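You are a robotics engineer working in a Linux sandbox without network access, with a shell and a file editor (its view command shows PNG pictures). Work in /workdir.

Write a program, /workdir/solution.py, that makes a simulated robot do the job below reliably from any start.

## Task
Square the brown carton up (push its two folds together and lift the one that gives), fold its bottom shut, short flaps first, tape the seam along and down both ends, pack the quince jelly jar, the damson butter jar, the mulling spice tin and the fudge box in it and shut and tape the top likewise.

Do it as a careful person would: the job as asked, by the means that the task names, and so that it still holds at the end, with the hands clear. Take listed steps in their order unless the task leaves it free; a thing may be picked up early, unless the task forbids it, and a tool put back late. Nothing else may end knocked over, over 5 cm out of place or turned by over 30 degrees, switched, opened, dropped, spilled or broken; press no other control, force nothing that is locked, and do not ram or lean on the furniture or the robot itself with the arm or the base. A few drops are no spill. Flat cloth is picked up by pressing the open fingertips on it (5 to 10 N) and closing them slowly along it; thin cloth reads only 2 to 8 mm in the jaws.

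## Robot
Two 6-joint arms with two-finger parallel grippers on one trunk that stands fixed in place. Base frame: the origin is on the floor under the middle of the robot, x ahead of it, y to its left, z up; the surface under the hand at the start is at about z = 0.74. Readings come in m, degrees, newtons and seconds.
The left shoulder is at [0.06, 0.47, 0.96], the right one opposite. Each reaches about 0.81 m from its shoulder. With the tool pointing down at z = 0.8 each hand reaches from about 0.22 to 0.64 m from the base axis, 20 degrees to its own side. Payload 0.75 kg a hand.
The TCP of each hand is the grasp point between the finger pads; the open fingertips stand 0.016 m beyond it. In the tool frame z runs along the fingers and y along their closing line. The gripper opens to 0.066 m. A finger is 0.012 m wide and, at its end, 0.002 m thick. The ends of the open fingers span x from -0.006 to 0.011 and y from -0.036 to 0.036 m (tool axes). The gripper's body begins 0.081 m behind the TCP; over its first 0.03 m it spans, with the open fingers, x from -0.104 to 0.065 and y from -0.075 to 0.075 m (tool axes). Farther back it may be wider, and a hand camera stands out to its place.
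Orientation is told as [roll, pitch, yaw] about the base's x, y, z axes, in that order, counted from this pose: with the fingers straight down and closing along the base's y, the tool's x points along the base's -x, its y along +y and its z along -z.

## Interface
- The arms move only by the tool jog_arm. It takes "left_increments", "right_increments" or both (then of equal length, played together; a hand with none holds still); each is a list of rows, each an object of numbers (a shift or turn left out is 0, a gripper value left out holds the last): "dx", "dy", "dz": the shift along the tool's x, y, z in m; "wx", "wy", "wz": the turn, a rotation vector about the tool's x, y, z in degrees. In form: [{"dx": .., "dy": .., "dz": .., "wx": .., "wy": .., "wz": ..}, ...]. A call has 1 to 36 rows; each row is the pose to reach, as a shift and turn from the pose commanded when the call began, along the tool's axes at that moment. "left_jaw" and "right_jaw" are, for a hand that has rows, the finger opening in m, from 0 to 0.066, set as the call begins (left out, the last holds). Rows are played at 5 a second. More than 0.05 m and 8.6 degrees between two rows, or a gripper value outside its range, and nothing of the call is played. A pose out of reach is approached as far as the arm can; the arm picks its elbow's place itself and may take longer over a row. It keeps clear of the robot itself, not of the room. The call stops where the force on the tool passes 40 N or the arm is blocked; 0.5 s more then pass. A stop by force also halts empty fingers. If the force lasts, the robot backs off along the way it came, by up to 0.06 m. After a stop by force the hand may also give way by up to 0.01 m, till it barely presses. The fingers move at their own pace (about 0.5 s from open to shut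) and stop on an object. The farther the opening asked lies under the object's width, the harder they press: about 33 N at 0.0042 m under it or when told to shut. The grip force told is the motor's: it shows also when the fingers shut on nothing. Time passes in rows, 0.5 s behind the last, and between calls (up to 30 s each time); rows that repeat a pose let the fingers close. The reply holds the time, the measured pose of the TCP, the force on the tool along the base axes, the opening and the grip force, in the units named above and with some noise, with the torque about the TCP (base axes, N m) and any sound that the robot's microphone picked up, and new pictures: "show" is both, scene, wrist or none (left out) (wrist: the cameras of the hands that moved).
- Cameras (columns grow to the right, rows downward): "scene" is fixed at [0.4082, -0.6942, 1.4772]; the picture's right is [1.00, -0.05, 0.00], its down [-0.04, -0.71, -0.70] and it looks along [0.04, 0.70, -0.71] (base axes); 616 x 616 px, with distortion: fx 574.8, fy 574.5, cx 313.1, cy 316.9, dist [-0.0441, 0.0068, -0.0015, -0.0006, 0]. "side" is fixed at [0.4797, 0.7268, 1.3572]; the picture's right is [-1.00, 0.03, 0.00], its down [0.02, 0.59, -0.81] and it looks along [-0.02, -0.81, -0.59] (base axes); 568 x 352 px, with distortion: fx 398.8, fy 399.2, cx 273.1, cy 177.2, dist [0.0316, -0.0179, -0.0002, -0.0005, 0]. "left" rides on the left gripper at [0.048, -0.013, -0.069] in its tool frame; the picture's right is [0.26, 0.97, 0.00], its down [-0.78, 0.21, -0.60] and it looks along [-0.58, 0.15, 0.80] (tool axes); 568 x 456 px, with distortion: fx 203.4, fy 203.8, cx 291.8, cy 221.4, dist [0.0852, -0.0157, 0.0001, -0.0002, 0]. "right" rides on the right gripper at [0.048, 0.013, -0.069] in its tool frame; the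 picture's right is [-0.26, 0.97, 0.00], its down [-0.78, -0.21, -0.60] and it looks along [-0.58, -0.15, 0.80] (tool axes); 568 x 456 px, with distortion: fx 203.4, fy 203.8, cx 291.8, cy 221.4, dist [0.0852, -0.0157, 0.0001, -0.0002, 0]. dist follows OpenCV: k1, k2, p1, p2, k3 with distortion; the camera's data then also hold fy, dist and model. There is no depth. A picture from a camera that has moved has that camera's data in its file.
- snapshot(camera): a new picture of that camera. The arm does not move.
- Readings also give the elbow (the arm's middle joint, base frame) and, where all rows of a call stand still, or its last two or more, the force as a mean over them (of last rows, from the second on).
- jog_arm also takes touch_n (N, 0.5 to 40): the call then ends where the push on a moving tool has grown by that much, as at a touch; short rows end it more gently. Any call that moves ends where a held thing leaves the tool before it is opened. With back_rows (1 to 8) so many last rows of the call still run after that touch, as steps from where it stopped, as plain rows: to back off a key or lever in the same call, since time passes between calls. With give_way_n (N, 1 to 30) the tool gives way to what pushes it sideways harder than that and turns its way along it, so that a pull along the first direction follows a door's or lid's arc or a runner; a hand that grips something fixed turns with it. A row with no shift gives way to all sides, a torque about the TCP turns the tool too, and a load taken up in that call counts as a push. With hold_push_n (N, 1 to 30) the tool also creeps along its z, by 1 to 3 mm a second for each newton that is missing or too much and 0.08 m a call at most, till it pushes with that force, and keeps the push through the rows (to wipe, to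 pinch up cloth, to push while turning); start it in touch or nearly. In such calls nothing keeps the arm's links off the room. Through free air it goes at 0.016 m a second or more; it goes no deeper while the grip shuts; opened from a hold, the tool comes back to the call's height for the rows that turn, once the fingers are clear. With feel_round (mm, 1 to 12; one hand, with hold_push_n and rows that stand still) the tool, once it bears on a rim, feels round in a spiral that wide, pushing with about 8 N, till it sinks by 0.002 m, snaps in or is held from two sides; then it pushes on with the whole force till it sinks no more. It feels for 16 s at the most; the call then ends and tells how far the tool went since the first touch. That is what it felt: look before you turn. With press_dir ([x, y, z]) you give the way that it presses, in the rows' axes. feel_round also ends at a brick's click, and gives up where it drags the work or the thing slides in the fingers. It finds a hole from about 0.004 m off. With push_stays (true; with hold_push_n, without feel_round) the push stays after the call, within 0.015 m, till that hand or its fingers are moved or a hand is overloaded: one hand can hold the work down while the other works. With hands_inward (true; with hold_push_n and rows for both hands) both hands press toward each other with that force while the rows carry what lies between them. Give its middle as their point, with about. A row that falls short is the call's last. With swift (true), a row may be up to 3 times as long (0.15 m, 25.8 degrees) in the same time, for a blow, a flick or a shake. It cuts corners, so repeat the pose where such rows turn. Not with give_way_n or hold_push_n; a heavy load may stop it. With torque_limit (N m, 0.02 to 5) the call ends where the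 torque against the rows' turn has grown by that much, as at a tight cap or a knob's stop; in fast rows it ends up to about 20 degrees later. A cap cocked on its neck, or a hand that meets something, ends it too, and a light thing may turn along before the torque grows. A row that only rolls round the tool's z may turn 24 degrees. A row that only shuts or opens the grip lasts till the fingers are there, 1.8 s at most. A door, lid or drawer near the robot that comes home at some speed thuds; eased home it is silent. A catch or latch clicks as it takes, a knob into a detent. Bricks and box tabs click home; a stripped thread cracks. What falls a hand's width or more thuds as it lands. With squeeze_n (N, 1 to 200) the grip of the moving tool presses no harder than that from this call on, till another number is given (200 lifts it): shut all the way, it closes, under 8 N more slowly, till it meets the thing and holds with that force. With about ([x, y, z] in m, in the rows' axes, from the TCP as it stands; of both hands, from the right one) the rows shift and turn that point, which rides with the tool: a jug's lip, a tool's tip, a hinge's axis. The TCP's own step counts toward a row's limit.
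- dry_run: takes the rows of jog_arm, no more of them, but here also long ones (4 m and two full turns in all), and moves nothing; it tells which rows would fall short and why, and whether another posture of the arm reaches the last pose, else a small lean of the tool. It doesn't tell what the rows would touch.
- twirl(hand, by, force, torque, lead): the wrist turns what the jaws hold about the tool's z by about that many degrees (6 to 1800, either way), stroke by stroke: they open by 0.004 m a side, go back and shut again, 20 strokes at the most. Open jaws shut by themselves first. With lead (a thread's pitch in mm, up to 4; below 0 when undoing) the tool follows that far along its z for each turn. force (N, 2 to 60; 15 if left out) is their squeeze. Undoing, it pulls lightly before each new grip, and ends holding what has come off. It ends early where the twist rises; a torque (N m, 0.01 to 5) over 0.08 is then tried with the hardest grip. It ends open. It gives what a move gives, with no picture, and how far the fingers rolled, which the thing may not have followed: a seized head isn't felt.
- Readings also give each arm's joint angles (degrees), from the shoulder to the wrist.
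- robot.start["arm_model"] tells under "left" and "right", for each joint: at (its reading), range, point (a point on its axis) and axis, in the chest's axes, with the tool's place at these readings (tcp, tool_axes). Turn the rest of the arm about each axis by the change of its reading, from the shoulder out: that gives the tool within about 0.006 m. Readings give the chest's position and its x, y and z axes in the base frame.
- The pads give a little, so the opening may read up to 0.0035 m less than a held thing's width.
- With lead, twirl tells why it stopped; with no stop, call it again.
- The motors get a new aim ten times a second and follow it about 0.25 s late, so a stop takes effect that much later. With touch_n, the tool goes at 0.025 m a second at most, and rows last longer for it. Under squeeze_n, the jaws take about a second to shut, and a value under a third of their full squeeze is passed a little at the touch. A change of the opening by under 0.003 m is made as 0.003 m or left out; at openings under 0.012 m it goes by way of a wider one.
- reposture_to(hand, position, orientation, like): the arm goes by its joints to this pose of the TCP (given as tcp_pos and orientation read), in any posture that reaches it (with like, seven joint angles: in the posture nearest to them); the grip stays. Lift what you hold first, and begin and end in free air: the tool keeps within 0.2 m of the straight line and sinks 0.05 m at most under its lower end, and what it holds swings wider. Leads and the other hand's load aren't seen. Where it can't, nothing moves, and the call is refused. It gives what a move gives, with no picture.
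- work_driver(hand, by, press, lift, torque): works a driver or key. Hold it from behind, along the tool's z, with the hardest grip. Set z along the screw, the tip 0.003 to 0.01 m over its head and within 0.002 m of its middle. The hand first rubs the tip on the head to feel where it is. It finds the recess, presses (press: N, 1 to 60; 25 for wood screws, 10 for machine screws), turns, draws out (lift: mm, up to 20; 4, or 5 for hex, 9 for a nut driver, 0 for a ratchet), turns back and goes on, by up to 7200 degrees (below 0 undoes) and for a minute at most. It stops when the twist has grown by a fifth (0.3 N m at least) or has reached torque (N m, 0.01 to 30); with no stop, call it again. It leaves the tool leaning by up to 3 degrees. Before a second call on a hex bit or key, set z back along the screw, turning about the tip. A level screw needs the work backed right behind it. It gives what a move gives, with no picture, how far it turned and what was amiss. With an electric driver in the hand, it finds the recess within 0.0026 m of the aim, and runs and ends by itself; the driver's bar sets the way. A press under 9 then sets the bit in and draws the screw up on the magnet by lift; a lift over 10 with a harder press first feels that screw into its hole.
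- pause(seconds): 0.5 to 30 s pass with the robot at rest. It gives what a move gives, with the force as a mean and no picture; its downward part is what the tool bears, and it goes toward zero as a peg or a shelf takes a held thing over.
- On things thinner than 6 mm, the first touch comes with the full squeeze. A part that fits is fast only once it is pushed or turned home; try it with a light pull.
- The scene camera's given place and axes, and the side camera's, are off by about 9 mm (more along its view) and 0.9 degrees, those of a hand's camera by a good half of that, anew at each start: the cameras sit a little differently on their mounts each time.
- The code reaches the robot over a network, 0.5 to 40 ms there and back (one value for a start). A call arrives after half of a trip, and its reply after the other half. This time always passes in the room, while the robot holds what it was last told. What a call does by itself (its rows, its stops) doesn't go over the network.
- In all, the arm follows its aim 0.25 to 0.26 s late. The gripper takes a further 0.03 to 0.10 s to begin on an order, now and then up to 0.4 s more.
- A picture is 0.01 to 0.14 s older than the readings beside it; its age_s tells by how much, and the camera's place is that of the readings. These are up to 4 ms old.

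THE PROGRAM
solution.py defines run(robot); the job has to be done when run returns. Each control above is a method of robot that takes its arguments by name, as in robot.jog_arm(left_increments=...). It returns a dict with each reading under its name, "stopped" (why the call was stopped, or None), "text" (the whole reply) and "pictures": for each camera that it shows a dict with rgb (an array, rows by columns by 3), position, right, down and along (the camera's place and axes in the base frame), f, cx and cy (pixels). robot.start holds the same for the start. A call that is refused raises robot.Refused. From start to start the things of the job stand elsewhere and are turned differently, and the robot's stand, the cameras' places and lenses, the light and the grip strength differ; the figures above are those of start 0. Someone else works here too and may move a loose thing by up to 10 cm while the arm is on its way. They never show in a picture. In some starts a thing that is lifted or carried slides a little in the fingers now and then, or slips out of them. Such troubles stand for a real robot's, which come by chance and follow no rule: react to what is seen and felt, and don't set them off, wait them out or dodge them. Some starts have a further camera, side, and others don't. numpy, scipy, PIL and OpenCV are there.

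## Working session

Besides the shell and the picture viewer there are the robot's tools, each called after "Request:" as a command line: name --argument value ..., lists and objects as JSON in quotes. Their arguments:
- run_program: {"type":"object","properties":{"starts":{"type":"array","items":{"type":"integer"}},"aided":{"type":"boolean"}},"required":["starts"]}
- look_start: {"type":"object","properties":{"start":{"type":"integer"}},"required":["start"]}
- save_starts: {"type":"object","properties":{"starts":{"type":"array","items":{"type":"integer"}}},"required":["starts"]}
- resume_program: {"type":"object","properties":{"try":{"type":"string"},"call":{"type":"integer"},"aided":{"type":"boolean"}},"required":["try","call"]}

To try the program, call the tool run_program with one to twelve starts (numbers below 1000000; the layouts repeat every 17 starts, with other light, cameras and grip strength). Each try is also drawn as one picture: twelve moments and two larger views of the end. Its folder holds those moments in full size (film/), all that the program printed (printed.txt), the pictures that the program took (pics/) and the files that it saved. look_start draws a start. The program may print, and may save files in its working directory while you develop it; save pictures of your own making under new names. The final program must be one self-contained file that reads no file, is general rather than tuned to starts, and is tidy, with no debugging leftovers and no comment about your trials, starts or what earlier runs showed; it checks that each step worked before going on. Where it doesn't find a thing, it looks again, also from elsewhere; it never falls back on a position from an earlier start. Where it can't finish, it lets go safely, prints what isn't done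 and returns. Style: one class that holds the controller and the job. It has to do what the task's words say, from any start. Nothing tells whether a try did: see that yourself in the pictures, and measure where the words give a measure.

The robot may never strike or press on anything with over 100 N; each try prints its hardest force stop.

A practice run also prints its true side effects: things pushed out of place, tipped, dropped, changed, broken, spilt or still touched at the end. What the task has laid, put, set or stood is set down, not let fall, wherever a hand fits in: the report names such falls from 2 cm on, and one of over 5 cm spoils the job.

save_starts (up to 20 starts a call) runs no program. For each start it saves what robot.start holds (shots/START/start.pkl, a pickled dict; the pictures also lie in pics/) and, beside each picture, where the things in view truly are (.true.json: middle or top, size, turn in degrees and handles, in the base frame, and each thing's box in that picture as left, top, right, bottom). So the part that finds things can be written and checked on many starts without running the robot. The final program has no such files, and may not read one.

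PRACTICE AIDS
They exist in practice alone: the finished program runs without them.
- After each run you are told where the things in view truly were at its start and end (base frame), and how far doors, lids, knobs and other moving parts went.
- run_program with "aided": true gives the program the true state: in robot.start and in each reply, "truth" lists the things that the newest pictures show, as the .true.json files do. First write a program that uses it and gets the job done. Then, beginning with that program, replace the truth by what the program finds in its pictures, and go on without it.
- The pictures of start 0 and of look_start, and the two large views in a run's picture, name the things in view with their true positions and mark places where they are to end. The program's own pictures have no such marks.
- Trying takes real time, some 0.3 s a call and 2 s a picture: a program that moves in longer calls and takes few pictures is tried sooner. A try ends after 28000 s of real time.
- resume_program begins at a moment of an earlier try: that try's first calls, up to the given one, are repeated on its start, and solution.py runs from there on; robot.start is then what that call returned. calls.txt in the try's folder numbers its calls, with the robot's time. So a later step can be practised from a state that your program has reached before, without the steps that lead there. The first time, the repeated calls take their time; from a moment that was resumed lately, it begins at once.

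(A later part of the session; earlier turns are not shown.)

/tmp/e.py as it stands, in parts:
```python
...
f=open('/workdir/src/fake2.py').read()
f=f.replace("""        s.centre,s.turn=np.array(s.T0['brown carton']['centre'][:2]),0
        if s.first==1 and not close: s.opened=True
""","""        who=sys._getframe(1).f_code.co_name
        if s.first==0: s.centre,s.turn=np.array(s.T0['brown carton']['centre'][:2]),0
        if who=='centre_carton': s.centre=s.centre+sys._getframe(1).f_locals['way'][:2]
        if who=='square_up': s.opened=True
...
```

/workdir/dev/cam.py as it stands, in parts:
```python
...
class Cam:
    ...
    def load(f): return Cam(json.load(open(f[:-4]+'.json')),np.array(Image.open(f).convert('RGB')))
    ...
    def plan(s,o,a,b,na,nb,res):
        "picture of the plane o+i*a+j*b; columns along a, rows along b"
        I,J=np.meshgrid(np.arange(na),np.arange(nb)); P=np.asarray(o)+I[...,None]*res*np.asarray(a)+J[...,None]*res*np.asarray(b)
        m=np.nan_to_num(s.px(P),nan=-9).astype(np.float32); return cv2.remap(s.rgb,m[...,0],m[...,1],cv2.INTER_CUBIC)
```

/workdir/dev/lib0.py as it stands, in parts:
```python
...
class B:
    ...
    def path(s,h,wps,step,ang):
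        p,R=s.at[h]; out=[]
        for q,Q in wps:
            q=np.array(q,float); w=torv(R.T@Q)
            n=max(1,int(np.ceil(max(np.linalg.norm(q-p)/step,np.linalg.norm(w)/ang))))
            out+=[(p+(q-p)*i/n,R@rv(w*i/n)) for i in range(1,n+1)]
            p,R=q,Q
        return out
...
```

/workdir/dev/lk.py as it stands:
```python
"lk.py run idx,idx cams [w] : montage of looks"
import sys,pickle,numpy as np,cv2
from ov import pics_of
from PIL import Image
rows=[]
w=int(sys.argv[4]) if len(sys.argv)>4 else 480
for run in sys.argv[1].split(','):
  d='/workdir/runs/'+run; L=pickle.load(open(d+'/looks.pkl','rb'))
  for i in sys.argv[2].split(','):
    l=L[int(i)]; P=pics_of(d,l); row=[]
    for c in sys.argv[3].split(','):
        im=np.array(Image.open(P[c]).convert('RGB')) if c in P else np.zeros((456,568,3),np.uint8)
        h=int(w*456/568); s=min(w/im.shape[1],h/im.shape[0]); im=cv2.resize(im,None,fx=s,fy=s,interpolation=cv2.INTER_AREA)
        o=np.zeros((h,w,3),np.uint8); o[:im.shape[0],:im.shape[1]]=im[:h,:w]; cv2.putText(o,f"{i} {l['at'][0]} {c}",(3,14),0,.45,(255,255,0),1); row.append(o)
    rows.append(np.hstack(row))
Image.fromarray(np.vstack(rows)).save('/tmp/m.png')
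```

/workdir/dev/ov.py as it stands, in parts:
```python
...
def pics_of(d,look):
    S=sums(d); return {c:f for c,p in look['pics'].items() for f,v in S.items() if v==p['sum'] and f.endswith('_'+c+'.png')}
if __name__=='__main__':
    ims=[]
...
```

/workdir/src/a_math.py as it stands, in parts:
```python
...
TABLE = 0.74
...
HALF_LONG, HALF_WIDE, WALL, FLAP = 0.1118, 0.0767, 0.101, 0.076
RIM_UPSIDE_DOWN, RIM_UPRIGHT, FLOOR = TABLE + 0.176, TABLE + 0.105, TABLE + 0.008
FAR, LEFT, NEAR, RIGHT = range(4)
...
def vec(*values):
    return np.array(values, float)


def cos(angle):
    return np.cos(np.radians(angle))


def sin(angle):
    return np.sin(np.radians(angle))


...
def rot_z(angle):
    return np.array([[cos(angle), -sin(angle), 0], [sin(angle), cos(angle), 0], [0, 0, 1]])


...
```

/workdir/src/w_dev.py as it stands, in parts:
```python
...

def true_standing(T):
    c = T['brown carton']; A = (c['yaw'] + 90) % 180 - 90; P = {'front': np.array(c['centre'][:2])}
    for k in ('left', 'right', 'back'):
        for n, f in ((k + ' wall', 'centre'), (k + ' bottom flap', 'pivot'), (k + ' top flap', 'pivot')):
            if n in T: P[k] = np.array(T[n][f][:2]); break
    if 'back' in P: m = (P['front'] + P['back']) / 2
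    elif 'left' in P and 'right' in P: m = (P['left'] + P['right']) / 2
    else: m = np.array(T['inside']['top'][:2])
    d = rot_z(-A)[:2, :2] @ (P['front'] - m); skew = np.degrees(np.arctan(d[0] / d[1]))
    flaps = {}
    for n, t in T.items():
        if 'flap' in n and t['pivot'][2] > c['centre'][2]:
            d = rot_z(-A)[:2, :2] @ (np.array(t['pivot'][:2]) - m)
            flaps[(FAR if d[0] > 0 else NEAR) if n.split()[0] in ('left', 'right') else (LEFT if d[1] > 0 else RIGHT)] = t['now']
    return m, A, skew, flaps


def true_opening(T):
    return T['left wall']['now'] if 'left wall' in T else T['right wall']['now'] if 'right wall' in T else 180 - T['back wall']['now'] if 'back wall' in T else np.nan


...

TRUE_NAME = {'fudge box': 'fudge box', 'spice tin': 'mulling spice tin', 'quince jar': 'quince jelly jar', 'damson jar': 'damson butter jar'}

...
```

View /tmp/m.png

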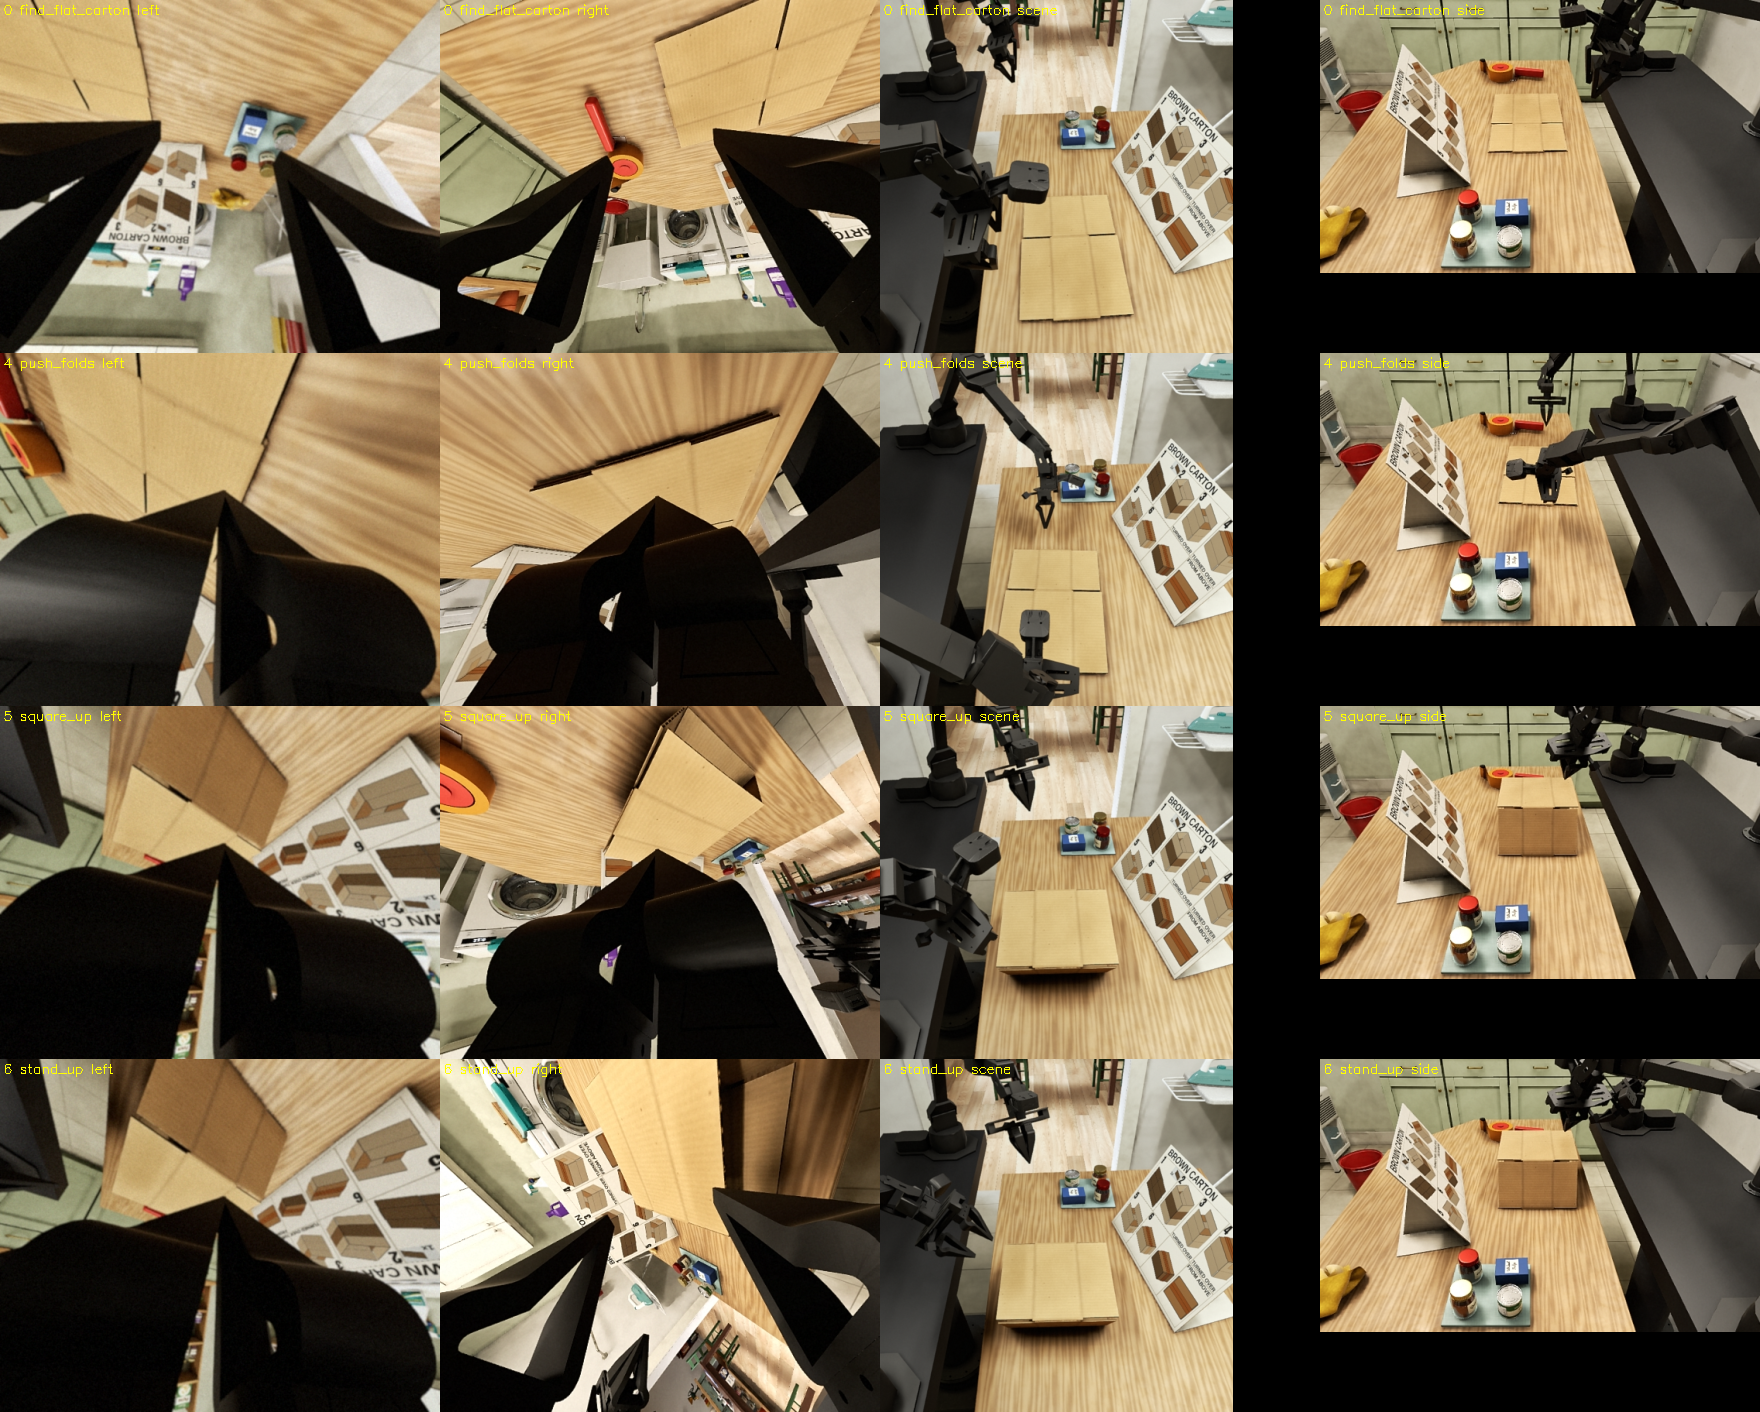

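```bash
cd /workdir/dev; python3 lk.py 059_start1 7,9,10,11,13 left,right,scene,side 400
```

```text
(no output)
```

View /tmp/m.png

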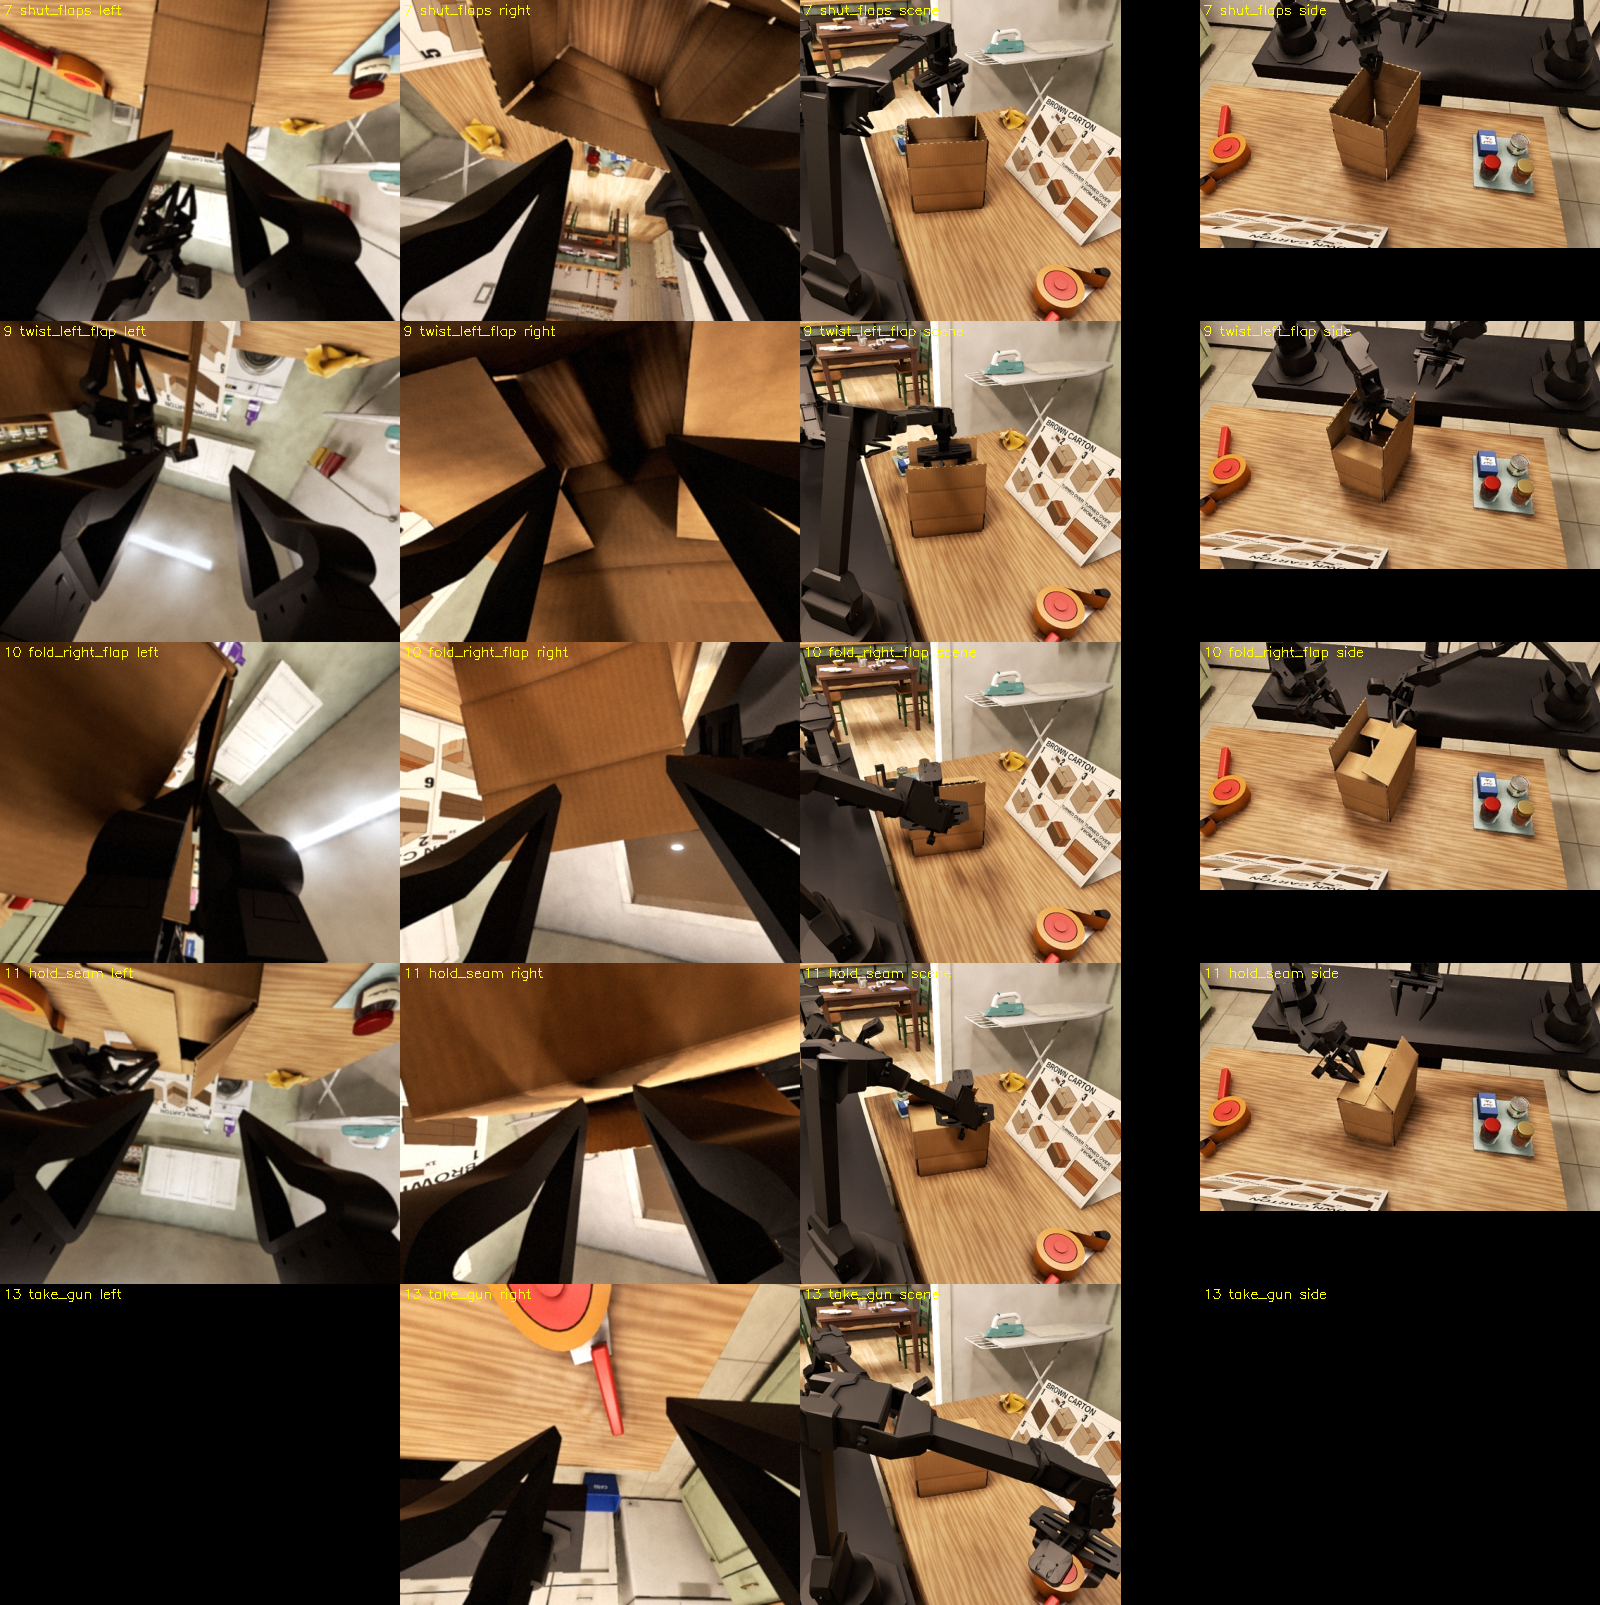

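```bash
cd /workdir/dev; cat > /tmp/a.py <<'E'
import sys; sys.path.insert(0,'/workdir/dev')
import pickle,numpy as np,cv2
from ov import pics_of
from cam import *
ims=[]
for run,i,c in (('059_start0',0,'scene'),('059_start1',0,'scene'),('059_start0',3,'right'),('059_start5',0,'scene')):
    d='/workdir/runs/'+run; l=pickle.load(open(d+'/looks.pkl','rb'))[i]; C=Cam.load(pics_of(d,l)[c]); t=l['T']['brown carton']; print(t); 
    if not ims:
        for k,v in l['T'].items(): print(v)
    y=np.radians(t['yaw']+90); a=np.array([np.cos(y),np.sin(y),0]); b=np.array([-np.sin(y),np.cos(y),0])
    o=np.array([*t['centre'][:2],.748])-.2*a+.17*b
    im=C.plan(o,a,-b,400,500,.001)
    ims.append(im)
Image.fromarray(np.hstack(ims)).save('/tmp/m.png')
E
python3 /tmp/a.py | cut -c1-250
```

```text
{'name': 'brown carton', 'centre': [0.47, -0.14, 0.742], 'size': [0.22, 0.101, 0.004], 'yaw': -90.0, 'tilt': 0, 'foot_top_z': [0.74, 0.743]}
{'name': 'brown carton', 'centre': [0.47, -0.14, 0.742], 'size': [0.22, 0.101, 0.004], 'yaw': -90.0, 'tilt': 0, 'foot_top_z': [0.74, 0.743]}
{'name': 'quince jelly jar', 'centre': [0.616, 0.315, 0.784], 'size': [0.054, 0.054, 0.072], 'yaw': -86.0, 'tilt': 0, 'foot_top_z': [0.748, 0.82]}
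{'name': 'brown carton inside', 'top': [0.425, -0.14, 0.818], 'size': [0.208, 0.138], 'yaw': -90.0}
{'name': 'damson butter jar', 'centre': [0.614, 0.225, 0.784], 'size': [0.054, 0.054, 0.072], 'yaw': -86.0, 'tilt': 0, 'foot_top_z': [0.748, 0.82]}
{'name': 'mulling spice tin', 'centre': [0.516, 0.318, 0.773], 'size': [0.052, 0.052, 0.05], 'yaw': -100.0, 'tilt': 0, 'foot_top_z': [0.748, 0.798]}
{'name': 'fudge box', 'centre': [0.514, 0.228, 0.766], 'size': [0.052, 0.078, 0.036], 'yaw': -89.0, 'tilt': 0, 'foot_top_z': [0.748, 0.784]}
{'name': 'brown carton right bottom flap', 'centre': [0.385, -0.325, 0.744], 'handles': [[0.355, -0.301, 0.744]], 'moves': 'turns', 'axis': [0.0, 1.0, -0.03], 'pivot': [0.423, -0.325, 0.744], 'now': -0.0, 'shut_open': [90.0, 0.0]}
{'name': 'brown carton back bottom flap', 'centre': [0.381, -0.29, 0.751], 'handles': [[0.351, -0.326, 0.751]], 'moves': 'turns', 'axis': [0.0, -1.0, 0.0], 'pivot': [0.419, -0.29, 0.751], 'now': 0.0, 'shut_open': [90.0, 0.0]}
{'name': 'brown carton right wall', 'centre': [0.47, -0.325, 0.744], 'moves': 'turns', 'axis': [-1.0, 0.0, 0.0], 'pivot': [0.47, -0.25, 0.743], 'now': 2.0, 'shut_open': [90.0, 0.0]}
{'name': 'brown carton back wall', 'centre': [0.47, -0.29, 0.751], 'moves': 'turns', 'axis': [-1.0, 0.0, 0.0], 'pivot': [0.47, -0.4, 0.749], 'now': 178.0, 'shut_open': [90.0, 0.0]}
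{'name': 'brown carton right top flap', 'centre': [0.555, -0.325, 0.744], 'handles': [[0.585, -0.325, 0.744]], 'moves': 'turns', 'axis': [0.0, -1.0, 0.03], 'pivot': [0.517, -0.325, 0.744], 'now': -0.0, 'shut_open': [90.0, 0.0]}
{'name': 'brown carton back top flap', 'centre': [0.559, -0.29, 0.751], 'handles': [[0.589, -0.29, 0.751]], 'moves': 'turns', 'axis': [0.0, 1.0, 0.0], 'pivot': [0.521, -0.29, 0.751], 'now': 0.0, 'shut_open': [90.0, 0.0]}
{'name': 'brown carton left bottom flap', 'centre': [0.385, -0.105, 0.748], 'handles': [[0.355, -0.129, 0.749]], 'moves': 'turns', 'axis': [0.0, -1.0, 0.03], 'pivot': [0.423, -0.105, 0.748], 'now': 0.0, 'shut_open': [90.0, 0.0]}
{'name': 'red tape gun', 'centre': [0.543, -0.572, 0.769], 'size': [0.307, 0.125, 0.058], 'yaw': -13.0, 'tilt': 0, 'foot_top_z': [0.74, 0.798], 'handles': [[0.448, -0.567, 0.769]]}
{'name': 'brown carton front bottom flap', 'centre': [0.381, -0.14, 0.742], 'handles': [[0.351, -0.104, 0.742]], 'moves': 'turns', 'axis': [0.0, 1.0, 0.0], 'pivot': [0.419, -0.14, 0.742], 'now': 0.0, 'shut_open': [90.0, 0.0]}
{'name': 'preserves board', 'centre': [0.565, 0.272, 0.744], 'size': [0.17, 0.19, 0.008], 'yaw': -92.0, 'tilt': 0, 'foot_top_z': [0.74, 0.748]}
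{'name': 'brown carton', 'centre': [0.42, -0.14, 0.742], 'size': [0.22, 0.101, 0.004], 'yaw': -90.0, 'tilt': 0, 'foot_top_z': [0.74, 0.743]}
{'name': 'brown carton', 'centre': [0.431, -0.141, 0.742], 'size': [0.22, 0.101, 0.004], 'yaw': -94.0, 'tilt': 0, 'foot_top_z': [0.74, 0.743]}
{'name': 'brown carton', 'centre': [0.42, -0.14, 0.742], 'size': [0.22, 0.101, 0.004], 'yaw': -90.0, 'tilt': 0, 'foot_top_z': [0.74, 0.743]}
```

View /tmp/m.png

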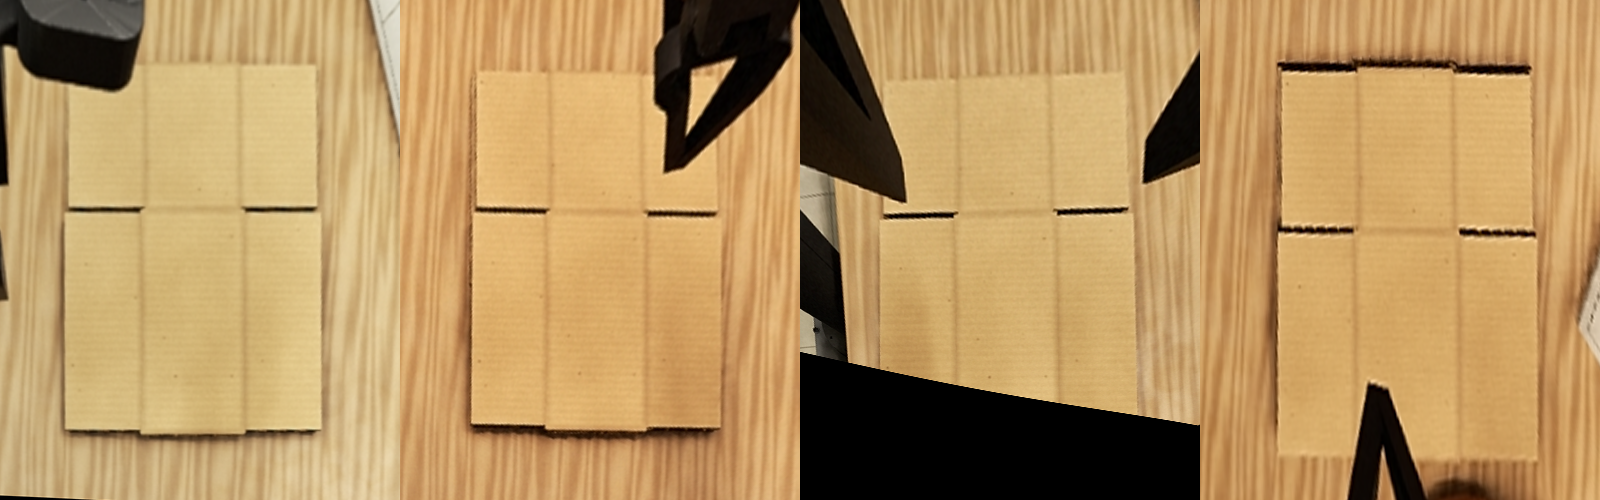

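```bash
cd /workdir/dev; cat > data.py <<'E'
"all looks with their pictures and true carton state"
import sys,pickle,glob,json,numpy as np,os
sys.path.insert(0,'/workdir/dev')
from ov import pics_of
from PIL import Image
src=open('/workdir/src/a_math.py').read(); exec(src)
w=open('/workdir/src/w_dev.py').read(); exec(w[w.index('def true_standing'):w.index('TRUE_NAME')])
def state(T):
    if 'brown carton' not in T: return None
    c=T['brown carton']
    if c['tilt']<=2 and c['centre'][2]<.745:
        th=true_opening(T)
        return None if np.isnan(th) else dict(kind='lying',centre=np.array(c['centre'][:2]),turn=c['yaw']+90,opening=th)
    if abs(c['tilt']-90)<=1:
        try: m,A,sk,fl=true_standing(T)
        except Exception: return None
        z=c['centre'][2]
        if abs(z-.866)<.003 or abs(z-.793)<.003: return dict(kind='down' if z>.83 else 'up',centre=m,turn=A,skew=sk,flaps=fl,rim=z+.0505)
def picture(f):
    d=json.load(open(f[:-4]+'.json')); d={k:np.array(v) if isinstance(v,list) else v for k,v in d.items()}; d['rgb']=np.array(Image.open(f).convert('RGB')); return d
def looks(pat='*'):
    out=[]
    for d in sorted(glob.glob('/workdir/runs/'+pat)):
        if not os.path.exists(d+'/looks.pkl'): continue
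        try: L=pickle.load(open(d+'/looks.pkl','rb'))
        except Exception: continue
        for i,l in enumerate(L):
            if not all('sum' in p for p in l['pics'].values()): continue
            l['files']=pics_of(d,l); l['run']=os.path.basename(d); l['i']=i; l['start']=int(d.split('start')[-1].split('_')[0]); l['S']=state(l['T']); out.append(l)
    return out
if __name__=='__main__':
    L=looks(); pickle.dump(L,open('/workdir/dev/all.pkl','wb'))
    import collections
    print(len(L)); print(collections.Counter(l['start'] for l in L)); print(collections.Counter((l['at'][0],l['S'] and l['S']['kind']) for l in L))
E
time python3 data.py; cat ../runs/059_start0/pics/000_left.json
```

```text
887
Counter({16: 134, 11: 112, 0: 107, 1: 92, 2: 90, 7: 59, 13: 42, 15: 36, 5: 36, 4: 29, 3: 28, 12: 28, 14: 25, 10: 22, 9: 19, 8: 15, 6: 13})
Counter({('survey', 'lying'): 132, ('find_flat_carton', 'lying'): 66, ('pick', 'up'): 66, ('place', 'up'): 62, ('push_folds', 'lying'): 59, ('square_up', 'lying'): 55, ('centre_carton', 'lying'): 45, ('stand_up', 'lying'): 42, ('shut_flaps', 'down'): 38, ('stand_up', 'down'): 30, ('lay_tape', 'down'): 25, ('twist_left_flap', 'down'): 24, ('fetch_gun', 'down'): 20, ('fold_short_flaps', 'down'): 19, ('spread_flaps', 'up'): 18, ('hold_seam', 'down'): 16, ('turn_over', 'down'): 15, ('take_gun', 'down'): 12, ('put_gun_back', 'down'): 12, ('stand_up', None): 11, ('slide_to_lane', 'down'): 11, ('roll_over', 'down'): 9, ('shift_sideways', 'up'): 9, ('fold_long_flaps', 'down'): 8, ('roll_over', 'up'): 8, ('fold_right_flap', None): 7, ('slide_to_top_place', 'up'): 7, ('raise_long_flaps', 'up'): 7, ('shut_flaps', 'up'): 7, ('raise_walls', 'lying'): 5, ('twist_left_flap_in', 'down'): 5, ('fold_right_flap', 'down'): 5, ('fold_long_flaps', None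): 4, ('exp', 'down'): 4, ('work', 'down'): 4, ('tape_seam', 'down'): 3, ('fold_short_flaps', 'up'): 3, ('twist_left_flap_in', None): 2, ('exp', None): 2, ('work', None): 2, ('pick', None): 2, ('take_handle', 'up'): 1, ('spread_flaps', None): 1, ('place', None): 1, ('shut_flaps', None): 1, ('fold_short_flaps', None): 1, ('twist_left_flap', None): 1})
{"position": [0.2772, 0.1286, 1.1258], "right": [-0.2567, 0.9665, 0.012], "down": [0.7801, 0.1999, 0.5929], "along": [0.5705, 0.1615, -0.8052], "f": 203.4, "cx": 291.8, "cy": 221.4, "fy": 203.8, "dist": [0.0852, -0.0157, 0.0001, -0.0002, 0], "model": "radial", "age_s": 0.034}
real	0m50.838s
user	0m43.852s
sys	0m3.430s
```

```bash
cd /workdir/src; cat > a_eyes.py <<'E'


def carton_plates(shear, upper, lower):
    """Corners (12, 4, 3) of the walls and flaps in the carton's a, b, h; `upper` and `lower` are flap angles."""
    slant, up = HALF_WIDE * vec(sin(shear), cos(shear), 0), vec(0, 0, 1)
    corners = [vec(HALF_LONG * a, 0, 0) + b * slant for a, b in ((1, -1), (1, 1), (-1, 1), (-1, -1), (1, -1))]
    plates = []
    for side, (first, last) in enumerate(zip(corners, corners[1:])):
        along = (last - first) / np.linalg.norm(last - first)
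        inward = vec(-along[1], along[0], 0)
        drop, inset, length = (0.004, 0.006, 0.078) if side in (FAR, NEAR) else (0.0, 0.003, FLAP)
        for hinge, reach, inset in ((drop, (2 * drop - WALL) * up, 0),
                                    (drop, length * (sin(upper[side]) * inward + cos(upper[side]) * up), inset),
                                    (WALL - drop, length * (sin(lower[side]) * inward - cos(lower[side]) * up), inset)):
            p, q = first + inset * along - hinge * up, last - inset * along - hinge * up
            plates.append([p, q, q + reach, p + reach])
    return np.array(plates)


def unit(vectors):
    return vectors / np.maximum(np.linalg.norm(vectors, axis=-1, keepdims=True), 1e-9)


def project(view, camera, points):
    """Pixels and depths of points for a camera given as (place, axes)."""
    local = (points - camera[0]) @ camera[1]
    return local[..., :2] / np.maximum(local[..., 2:], 0.01) * view['focal'] + view['middle'], local[..., 2]


def hidden(points, eye, plates):
    """Which points lie behind one of the plates."""
    first, second = plates[:, 1] - plates[:, 0], plates[:, 3] - plates[:, 0]
    normal = unit(np.cross(first, second))
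    rays = points - eye
    slope = rays @ normal.T
    part = np.sum((plates[:, 0] - eye) * normal, axis=1) / np.where(np.abs(slope) < 1e-9, 1e-9, slope)
    hit = eye + part[..., None] * rays[:, None] - plates[:, 0]
    inside = np.ones(part.shape, bool)
    for edge in (first, second):
        inside &= np.abs(np.sum(hit * edge, axis=2) / np.sum(edge ** 2, axis=1) - 0.5) < 0.5
    return np.any(inside & (part > 0) & ((1 - part) * np.abs(slope) > 0.003), axis=1)
E
cd ../dev; cat > ey.py <<'E'
import sys; sys.path.insert(0,'/workdir/dev')
from data import *
import cv2
exec(open('/workdir/src/a_eyes.py').read())
ALL=pickle.load(open('/workdir/dev/all.pkl','rb'))
def true_plates(S):
    if S['kind']=='lying':
        th=S['opening']; P=carton_plates(th-90,np.zeros(4),np.zeros(4))
        P=P+HALF_WIDE*vec(sin(th-90),cos(th-90),0)+vec(0,0,WALL/2)
        return vec(*S['centre'],TABLE+.002)+P[...,[2,0,1]]@rot_z(S['turn']).T
    fl=[S['flaps'].get(k,90) for k in range(4)]
    P=carton_plates(S['skew'],fl,np.zeros(4) if S['kind']=='down' else np.full(4,90))
    return vec(*S['centre'],RIM_UPSIDE_DOWN if S['kind']=='down' else RIM_UPRIGHT)+P@rot_z(S['turn']).T
def raw(f):
    p=picture(f); fo=vec(p['f'],p.get('fy',p['f'])); mi=vec(p['cx'],p['cy'])
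    K=np.array([[fo[0],0,mi[0]],[0,fo[1],mi[1]],[0,0,1]]); rgb=cv2.undistort(p['rgb'],K,np.array(p.get('dist',np.zeros(5)),float))
    u,_,vt=np.linalg.svd(np.array([p['right'],p['down'],p['along']]).T)
    return dict(rgb=rgb,focal=fo,middle=mi,camera=(p['position'],u@vt))
E
cat > /tmp/a.py <<'E'
import sys; sys.path.insert(0,'/workdir/dev')
from ey import *
rng=np.random.default_rng(0); seen=set(); 
np.set_printoptions(precision=2,suppress=True,linewidth=200)
R={}
for l in ALL:
    if not l['S'] or l['at'][0] not in('find_flat_carton','shut_flaps','square_up','turn_over'): continue
    for c in ('scene','side','left','right'):
        k=(l['start'],c,l['at'][0])
        if k in seen or c not in l['files']: continue
        seen.add(k); v=raw(l['files'][c]); P=true_plates(l['S'])
        a,b=rng.uniform(.3,.7,(2,12,30,1)); pts=(P[:,None,0]+a*(P[:,None,1]-P[:,None,0])+b*(P[:,None,3]-P[:,None,0])).reshape(-1,3)
        pts=pts[~hidden(pts,v['camera'][0],P)]
        wood=np.c_[rng.uniform(.3,.6,300),rng.uniform(-.7,.1,300),np.full(300,.74)]; wood=wood[~hidden(wood,v['camera'][0],P)]
        for nm,q in(('card',pts),('wood',wood)):
            u,z=project(v,v['camera'],q); ok=(u>0).all(1)&(u<np.array(v['rgb'].shape[1::-1])-1).all(1)&(z>.02); u=u[ok].astype(int)
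            col=cv2.blur(v['rgb'],(3,3))[u[:,1],u[:,0]].astype(float); col=col[col[:,0]>col[:,2]*1.15+8]
            R.setdefault((l['start'],c,nm),[]).append(col)
for s in range(17):
  for c in ('scene','left'):
    o=f'{s:2} {c:5}'
    for nm in('wood','card'):
        col=np.vstack(R.get((s,c,nm),[np.zeros((0,3))]))
        for lo,hi in (((150,256),) if nm=='wood' else ((170,256),(110,170),(30,110))):
            x=col[(col[:,0]>lo)&(col[:,0]<=hi)]
            if len(x)>5:
                g=np.log(x+10); h=(x[:,1]-x[:,2])/(x[:,0]-x[:,2]); sat=(x[:,0]-x[:,2])/x[:,0]; o+=f' | {nm} {np.median(x,0).astype(int)} h{np.median(h):.2f} s{np.median(sat):.2f}'
    print(o)
E
python3 /tmp/a.py
```

```text
 0 scene | wood [200 168 117] h0.63 s0.41 | card [218 191 130] h0.69 s0.40 | card [137  98  59] h0.53 s0.57 | card [96 62 27] h0.49 s0.73
 0 left  | wood [207 168 112] h0.60 s0.45 | card [235 203 138] h0.67 s0.41 | card [119  80  41] h0.49 s0.66 | card [97 61 28] h0.50 s0.70
 1 scene | wood [204 151  95] h0.52 s0.53 | card [223 177 110] h0.59 s0.51 | card [133  78  37] h0.43 s0.73 | card [79 48 21] h0.45 s0.74
 1 left  | wood [210 161 105] h0.54 s0.51 | card [235 188 122] h0.61 s0.47 | card [140  91  50] h0.46 s0.66 | card [83 51 24] h0.43 s0.69
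 2 scene | wood [177 135  85] h0.55 s0.52 | card [197 161  97] h0.63 s0.51 | card [122  78  38] h0.48 s0.69 | card [79 49 20] h0.46 s0.77
 2 left  | wood [200 152  93] h0.55 s0.54 | card [231 176 107] h0.63 s0.50 | card [129  80  37] h0.47 s0.71 | card [90 53 22] h0.46 s0.75
 3 scene | wood [202 145  92] h0.50 s0.53 | card [222 173 107] h0.58 s0.52 | card [136  85  44] h0.45 s0.68 | card [70 38 13] h0.43 s0.81
 3 left  | wood [189 136  83] h0.50 s0.56 | card [220 174 104] h0.58 s0.54 | card [122  74  35] h0.45 s0.72 | card [91 52 22] h0.43 s0.74
 4 scene | wood [241 191 126] h0.57 s0.48 | card [254 219 152] h0.66 s0.40 | card [142  82  37] h0.43 s0.73 | card [98 55 23] h0.42 s0.78
 4 left  | wood [214 180 123] h0.64 s0.43 | card [221 194 136] h0.68 s0.39 | card [164 112  60] h0.50 s0.64
 5 scene | wood [200 148  92] h0.53 s0.53 | card [215 171 105] h0.60 s0.51 | card [112  72  36] h0.48 s0.68 | card [99 58 25] h0.45 s0.74
 5 left  | wood [227 171 113] h0.53 s0.51 | card [248 198 126] h0.60 s0.49 | card [119  76  38] h0.47 s0.68 | card [105  63  28] h0.45 s0.74
 6 scene | wood [184 150 102] h0.58 s0.45 | card [207 175 114] h0.66 s0.45 | card [125  95  60] h0.53 s0.53 | card [90 62 30] h0.51 s0.67
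 6 left  | wood [197 148  95] h0.53 s0.52 | card [241 193 121] h0.60 s0.50 | card [157 104  55] h0.48 s0.65 | card [99 64 32] h0.48 s0.69
 7 scene | wood [198 144  95] h0.51 s0.52 | card [217 171 105] h0.59 s0.52 | card [125  94  57] h0.55 s0.54 | card [88 50 20] h0.45 s0.77
 7 left  | wood [184 137  86] h0.52 s0.53 | card [197 152  93] h0.58 s0.52 | card [90 55 25] h0.45 s0.73
 8 scene | wood [195 158 110] h0.57 s0.44 | card [208 171 109] h0.62 s0.47 | card [130 105  71] h0.57 s0.48 | card [82 52 24] h0.49 s0.72
 8 left  | wood [201 165 116] h0.57 s0.42 | card [211 179 122] h0.64 s0.43 | card [118  88  54] h0.53 s0.54 | card [95 61 31] h0.48 s0.67
 9 scene | wood [176 137  92] h0.55 s0.47 | card [183 145  89] h0.59 s0.51 | card [137 106  72] h0.56 s0.51 | card [89 57 27] h0.49 s0.70
 9 left  | wood [183 144  98] h0.55 s0.47 | card [189 152  97] h0.60 s0.49 | card [75 49 24] h0.48 s0.68
10 scene | wood [193 150 100] h0.54 s0.48 | card [210 171 110] h0.61 s0.48 | card [49 28 10] h0.45 s0.80
10 left  | wood [202 161 105] h0.57 s0.49 | card [218 178 109] h0.64 s0.50
11 scene | wood [180 130  75] h0.54 s0.58 | card [199 157  89] h0.62 s0.55 | card [142  89  41] h0.47 s0.71 | card [79 45 17] h0.46 s0.80
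11 left  | wood [196 139  80] h0.52 s0.58 | card [217 165  94] h0.59 s0.56 | card [112  69  31] h0.47 s0.72 | card [100  58  24] h0.46 s0.76
12 scene | wood [221 168 107] h0.54 s0.52 | card [232 181 110] h0.58 s0.52 | card [142  86  43] h0.44 s0.69 | card [96 54 24] h0.43 s0.75
12 left  | wood [249 197 126] h0.57 s0.49 | card [255 220 139] h0.70 s0.45 | card [147  91  45] h0.45 s0.69
13 scene | wood [242 196 131] h0.59 s0.45 | card [253 208 130] h0.63 s0.48 | card [125  77  35] h0.47 s0.72 | card [80 44 16] h0.45 s0.80
13 left  | wood [227 200 141] h0.69 s0.38 | card [235 207 139] h0.71 s0.41 | card [85 54 23] h0.51 s0.73
14 scene | wood [192 151  96] h0.57 s0.50 | card [205 168 102] h0.64 s0.50 | card [123  85  46] h0.51 s0.62 | card [82 47 18] h0.47 s0.79
14 left  | wood [212 158  97] h0.53 s0.54 | card [240 192 117] h0.61 s0.51 | card [130  80  37] h0.47 s0.71 | card [72 49 21] h0.46 s0.73
15 scene | wood [174 128  80] h0.49 s0.54 | card [188 141  81] h0.56 s0.57 | card [147 107  66] h0.49 s0.56 | card [79 48 22] h0.46 s0.73
15 left  | wood [179 131  80] h0.54 s0.54 | card [187 147  87] h0.60 s0.54 | card [146  98  51] h0.49 s0.65 | card [85 53 24] h0.48 s0.73
16 scene | wood [212 175 123] h0.60 s0.41 | card [225 192 130] h0.65 s0.42 | card [138  86  43] h0.45 s0.69 | card [84 51 23] h0.47 s0.73
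16 left  | wood [234 185 122] h0.56 s0.47 | card [249 207 136] h0.61 s0.46 | card [124  73  34] h0.44 s0.73 | card [103  60  26] h0.44 s0.75
```

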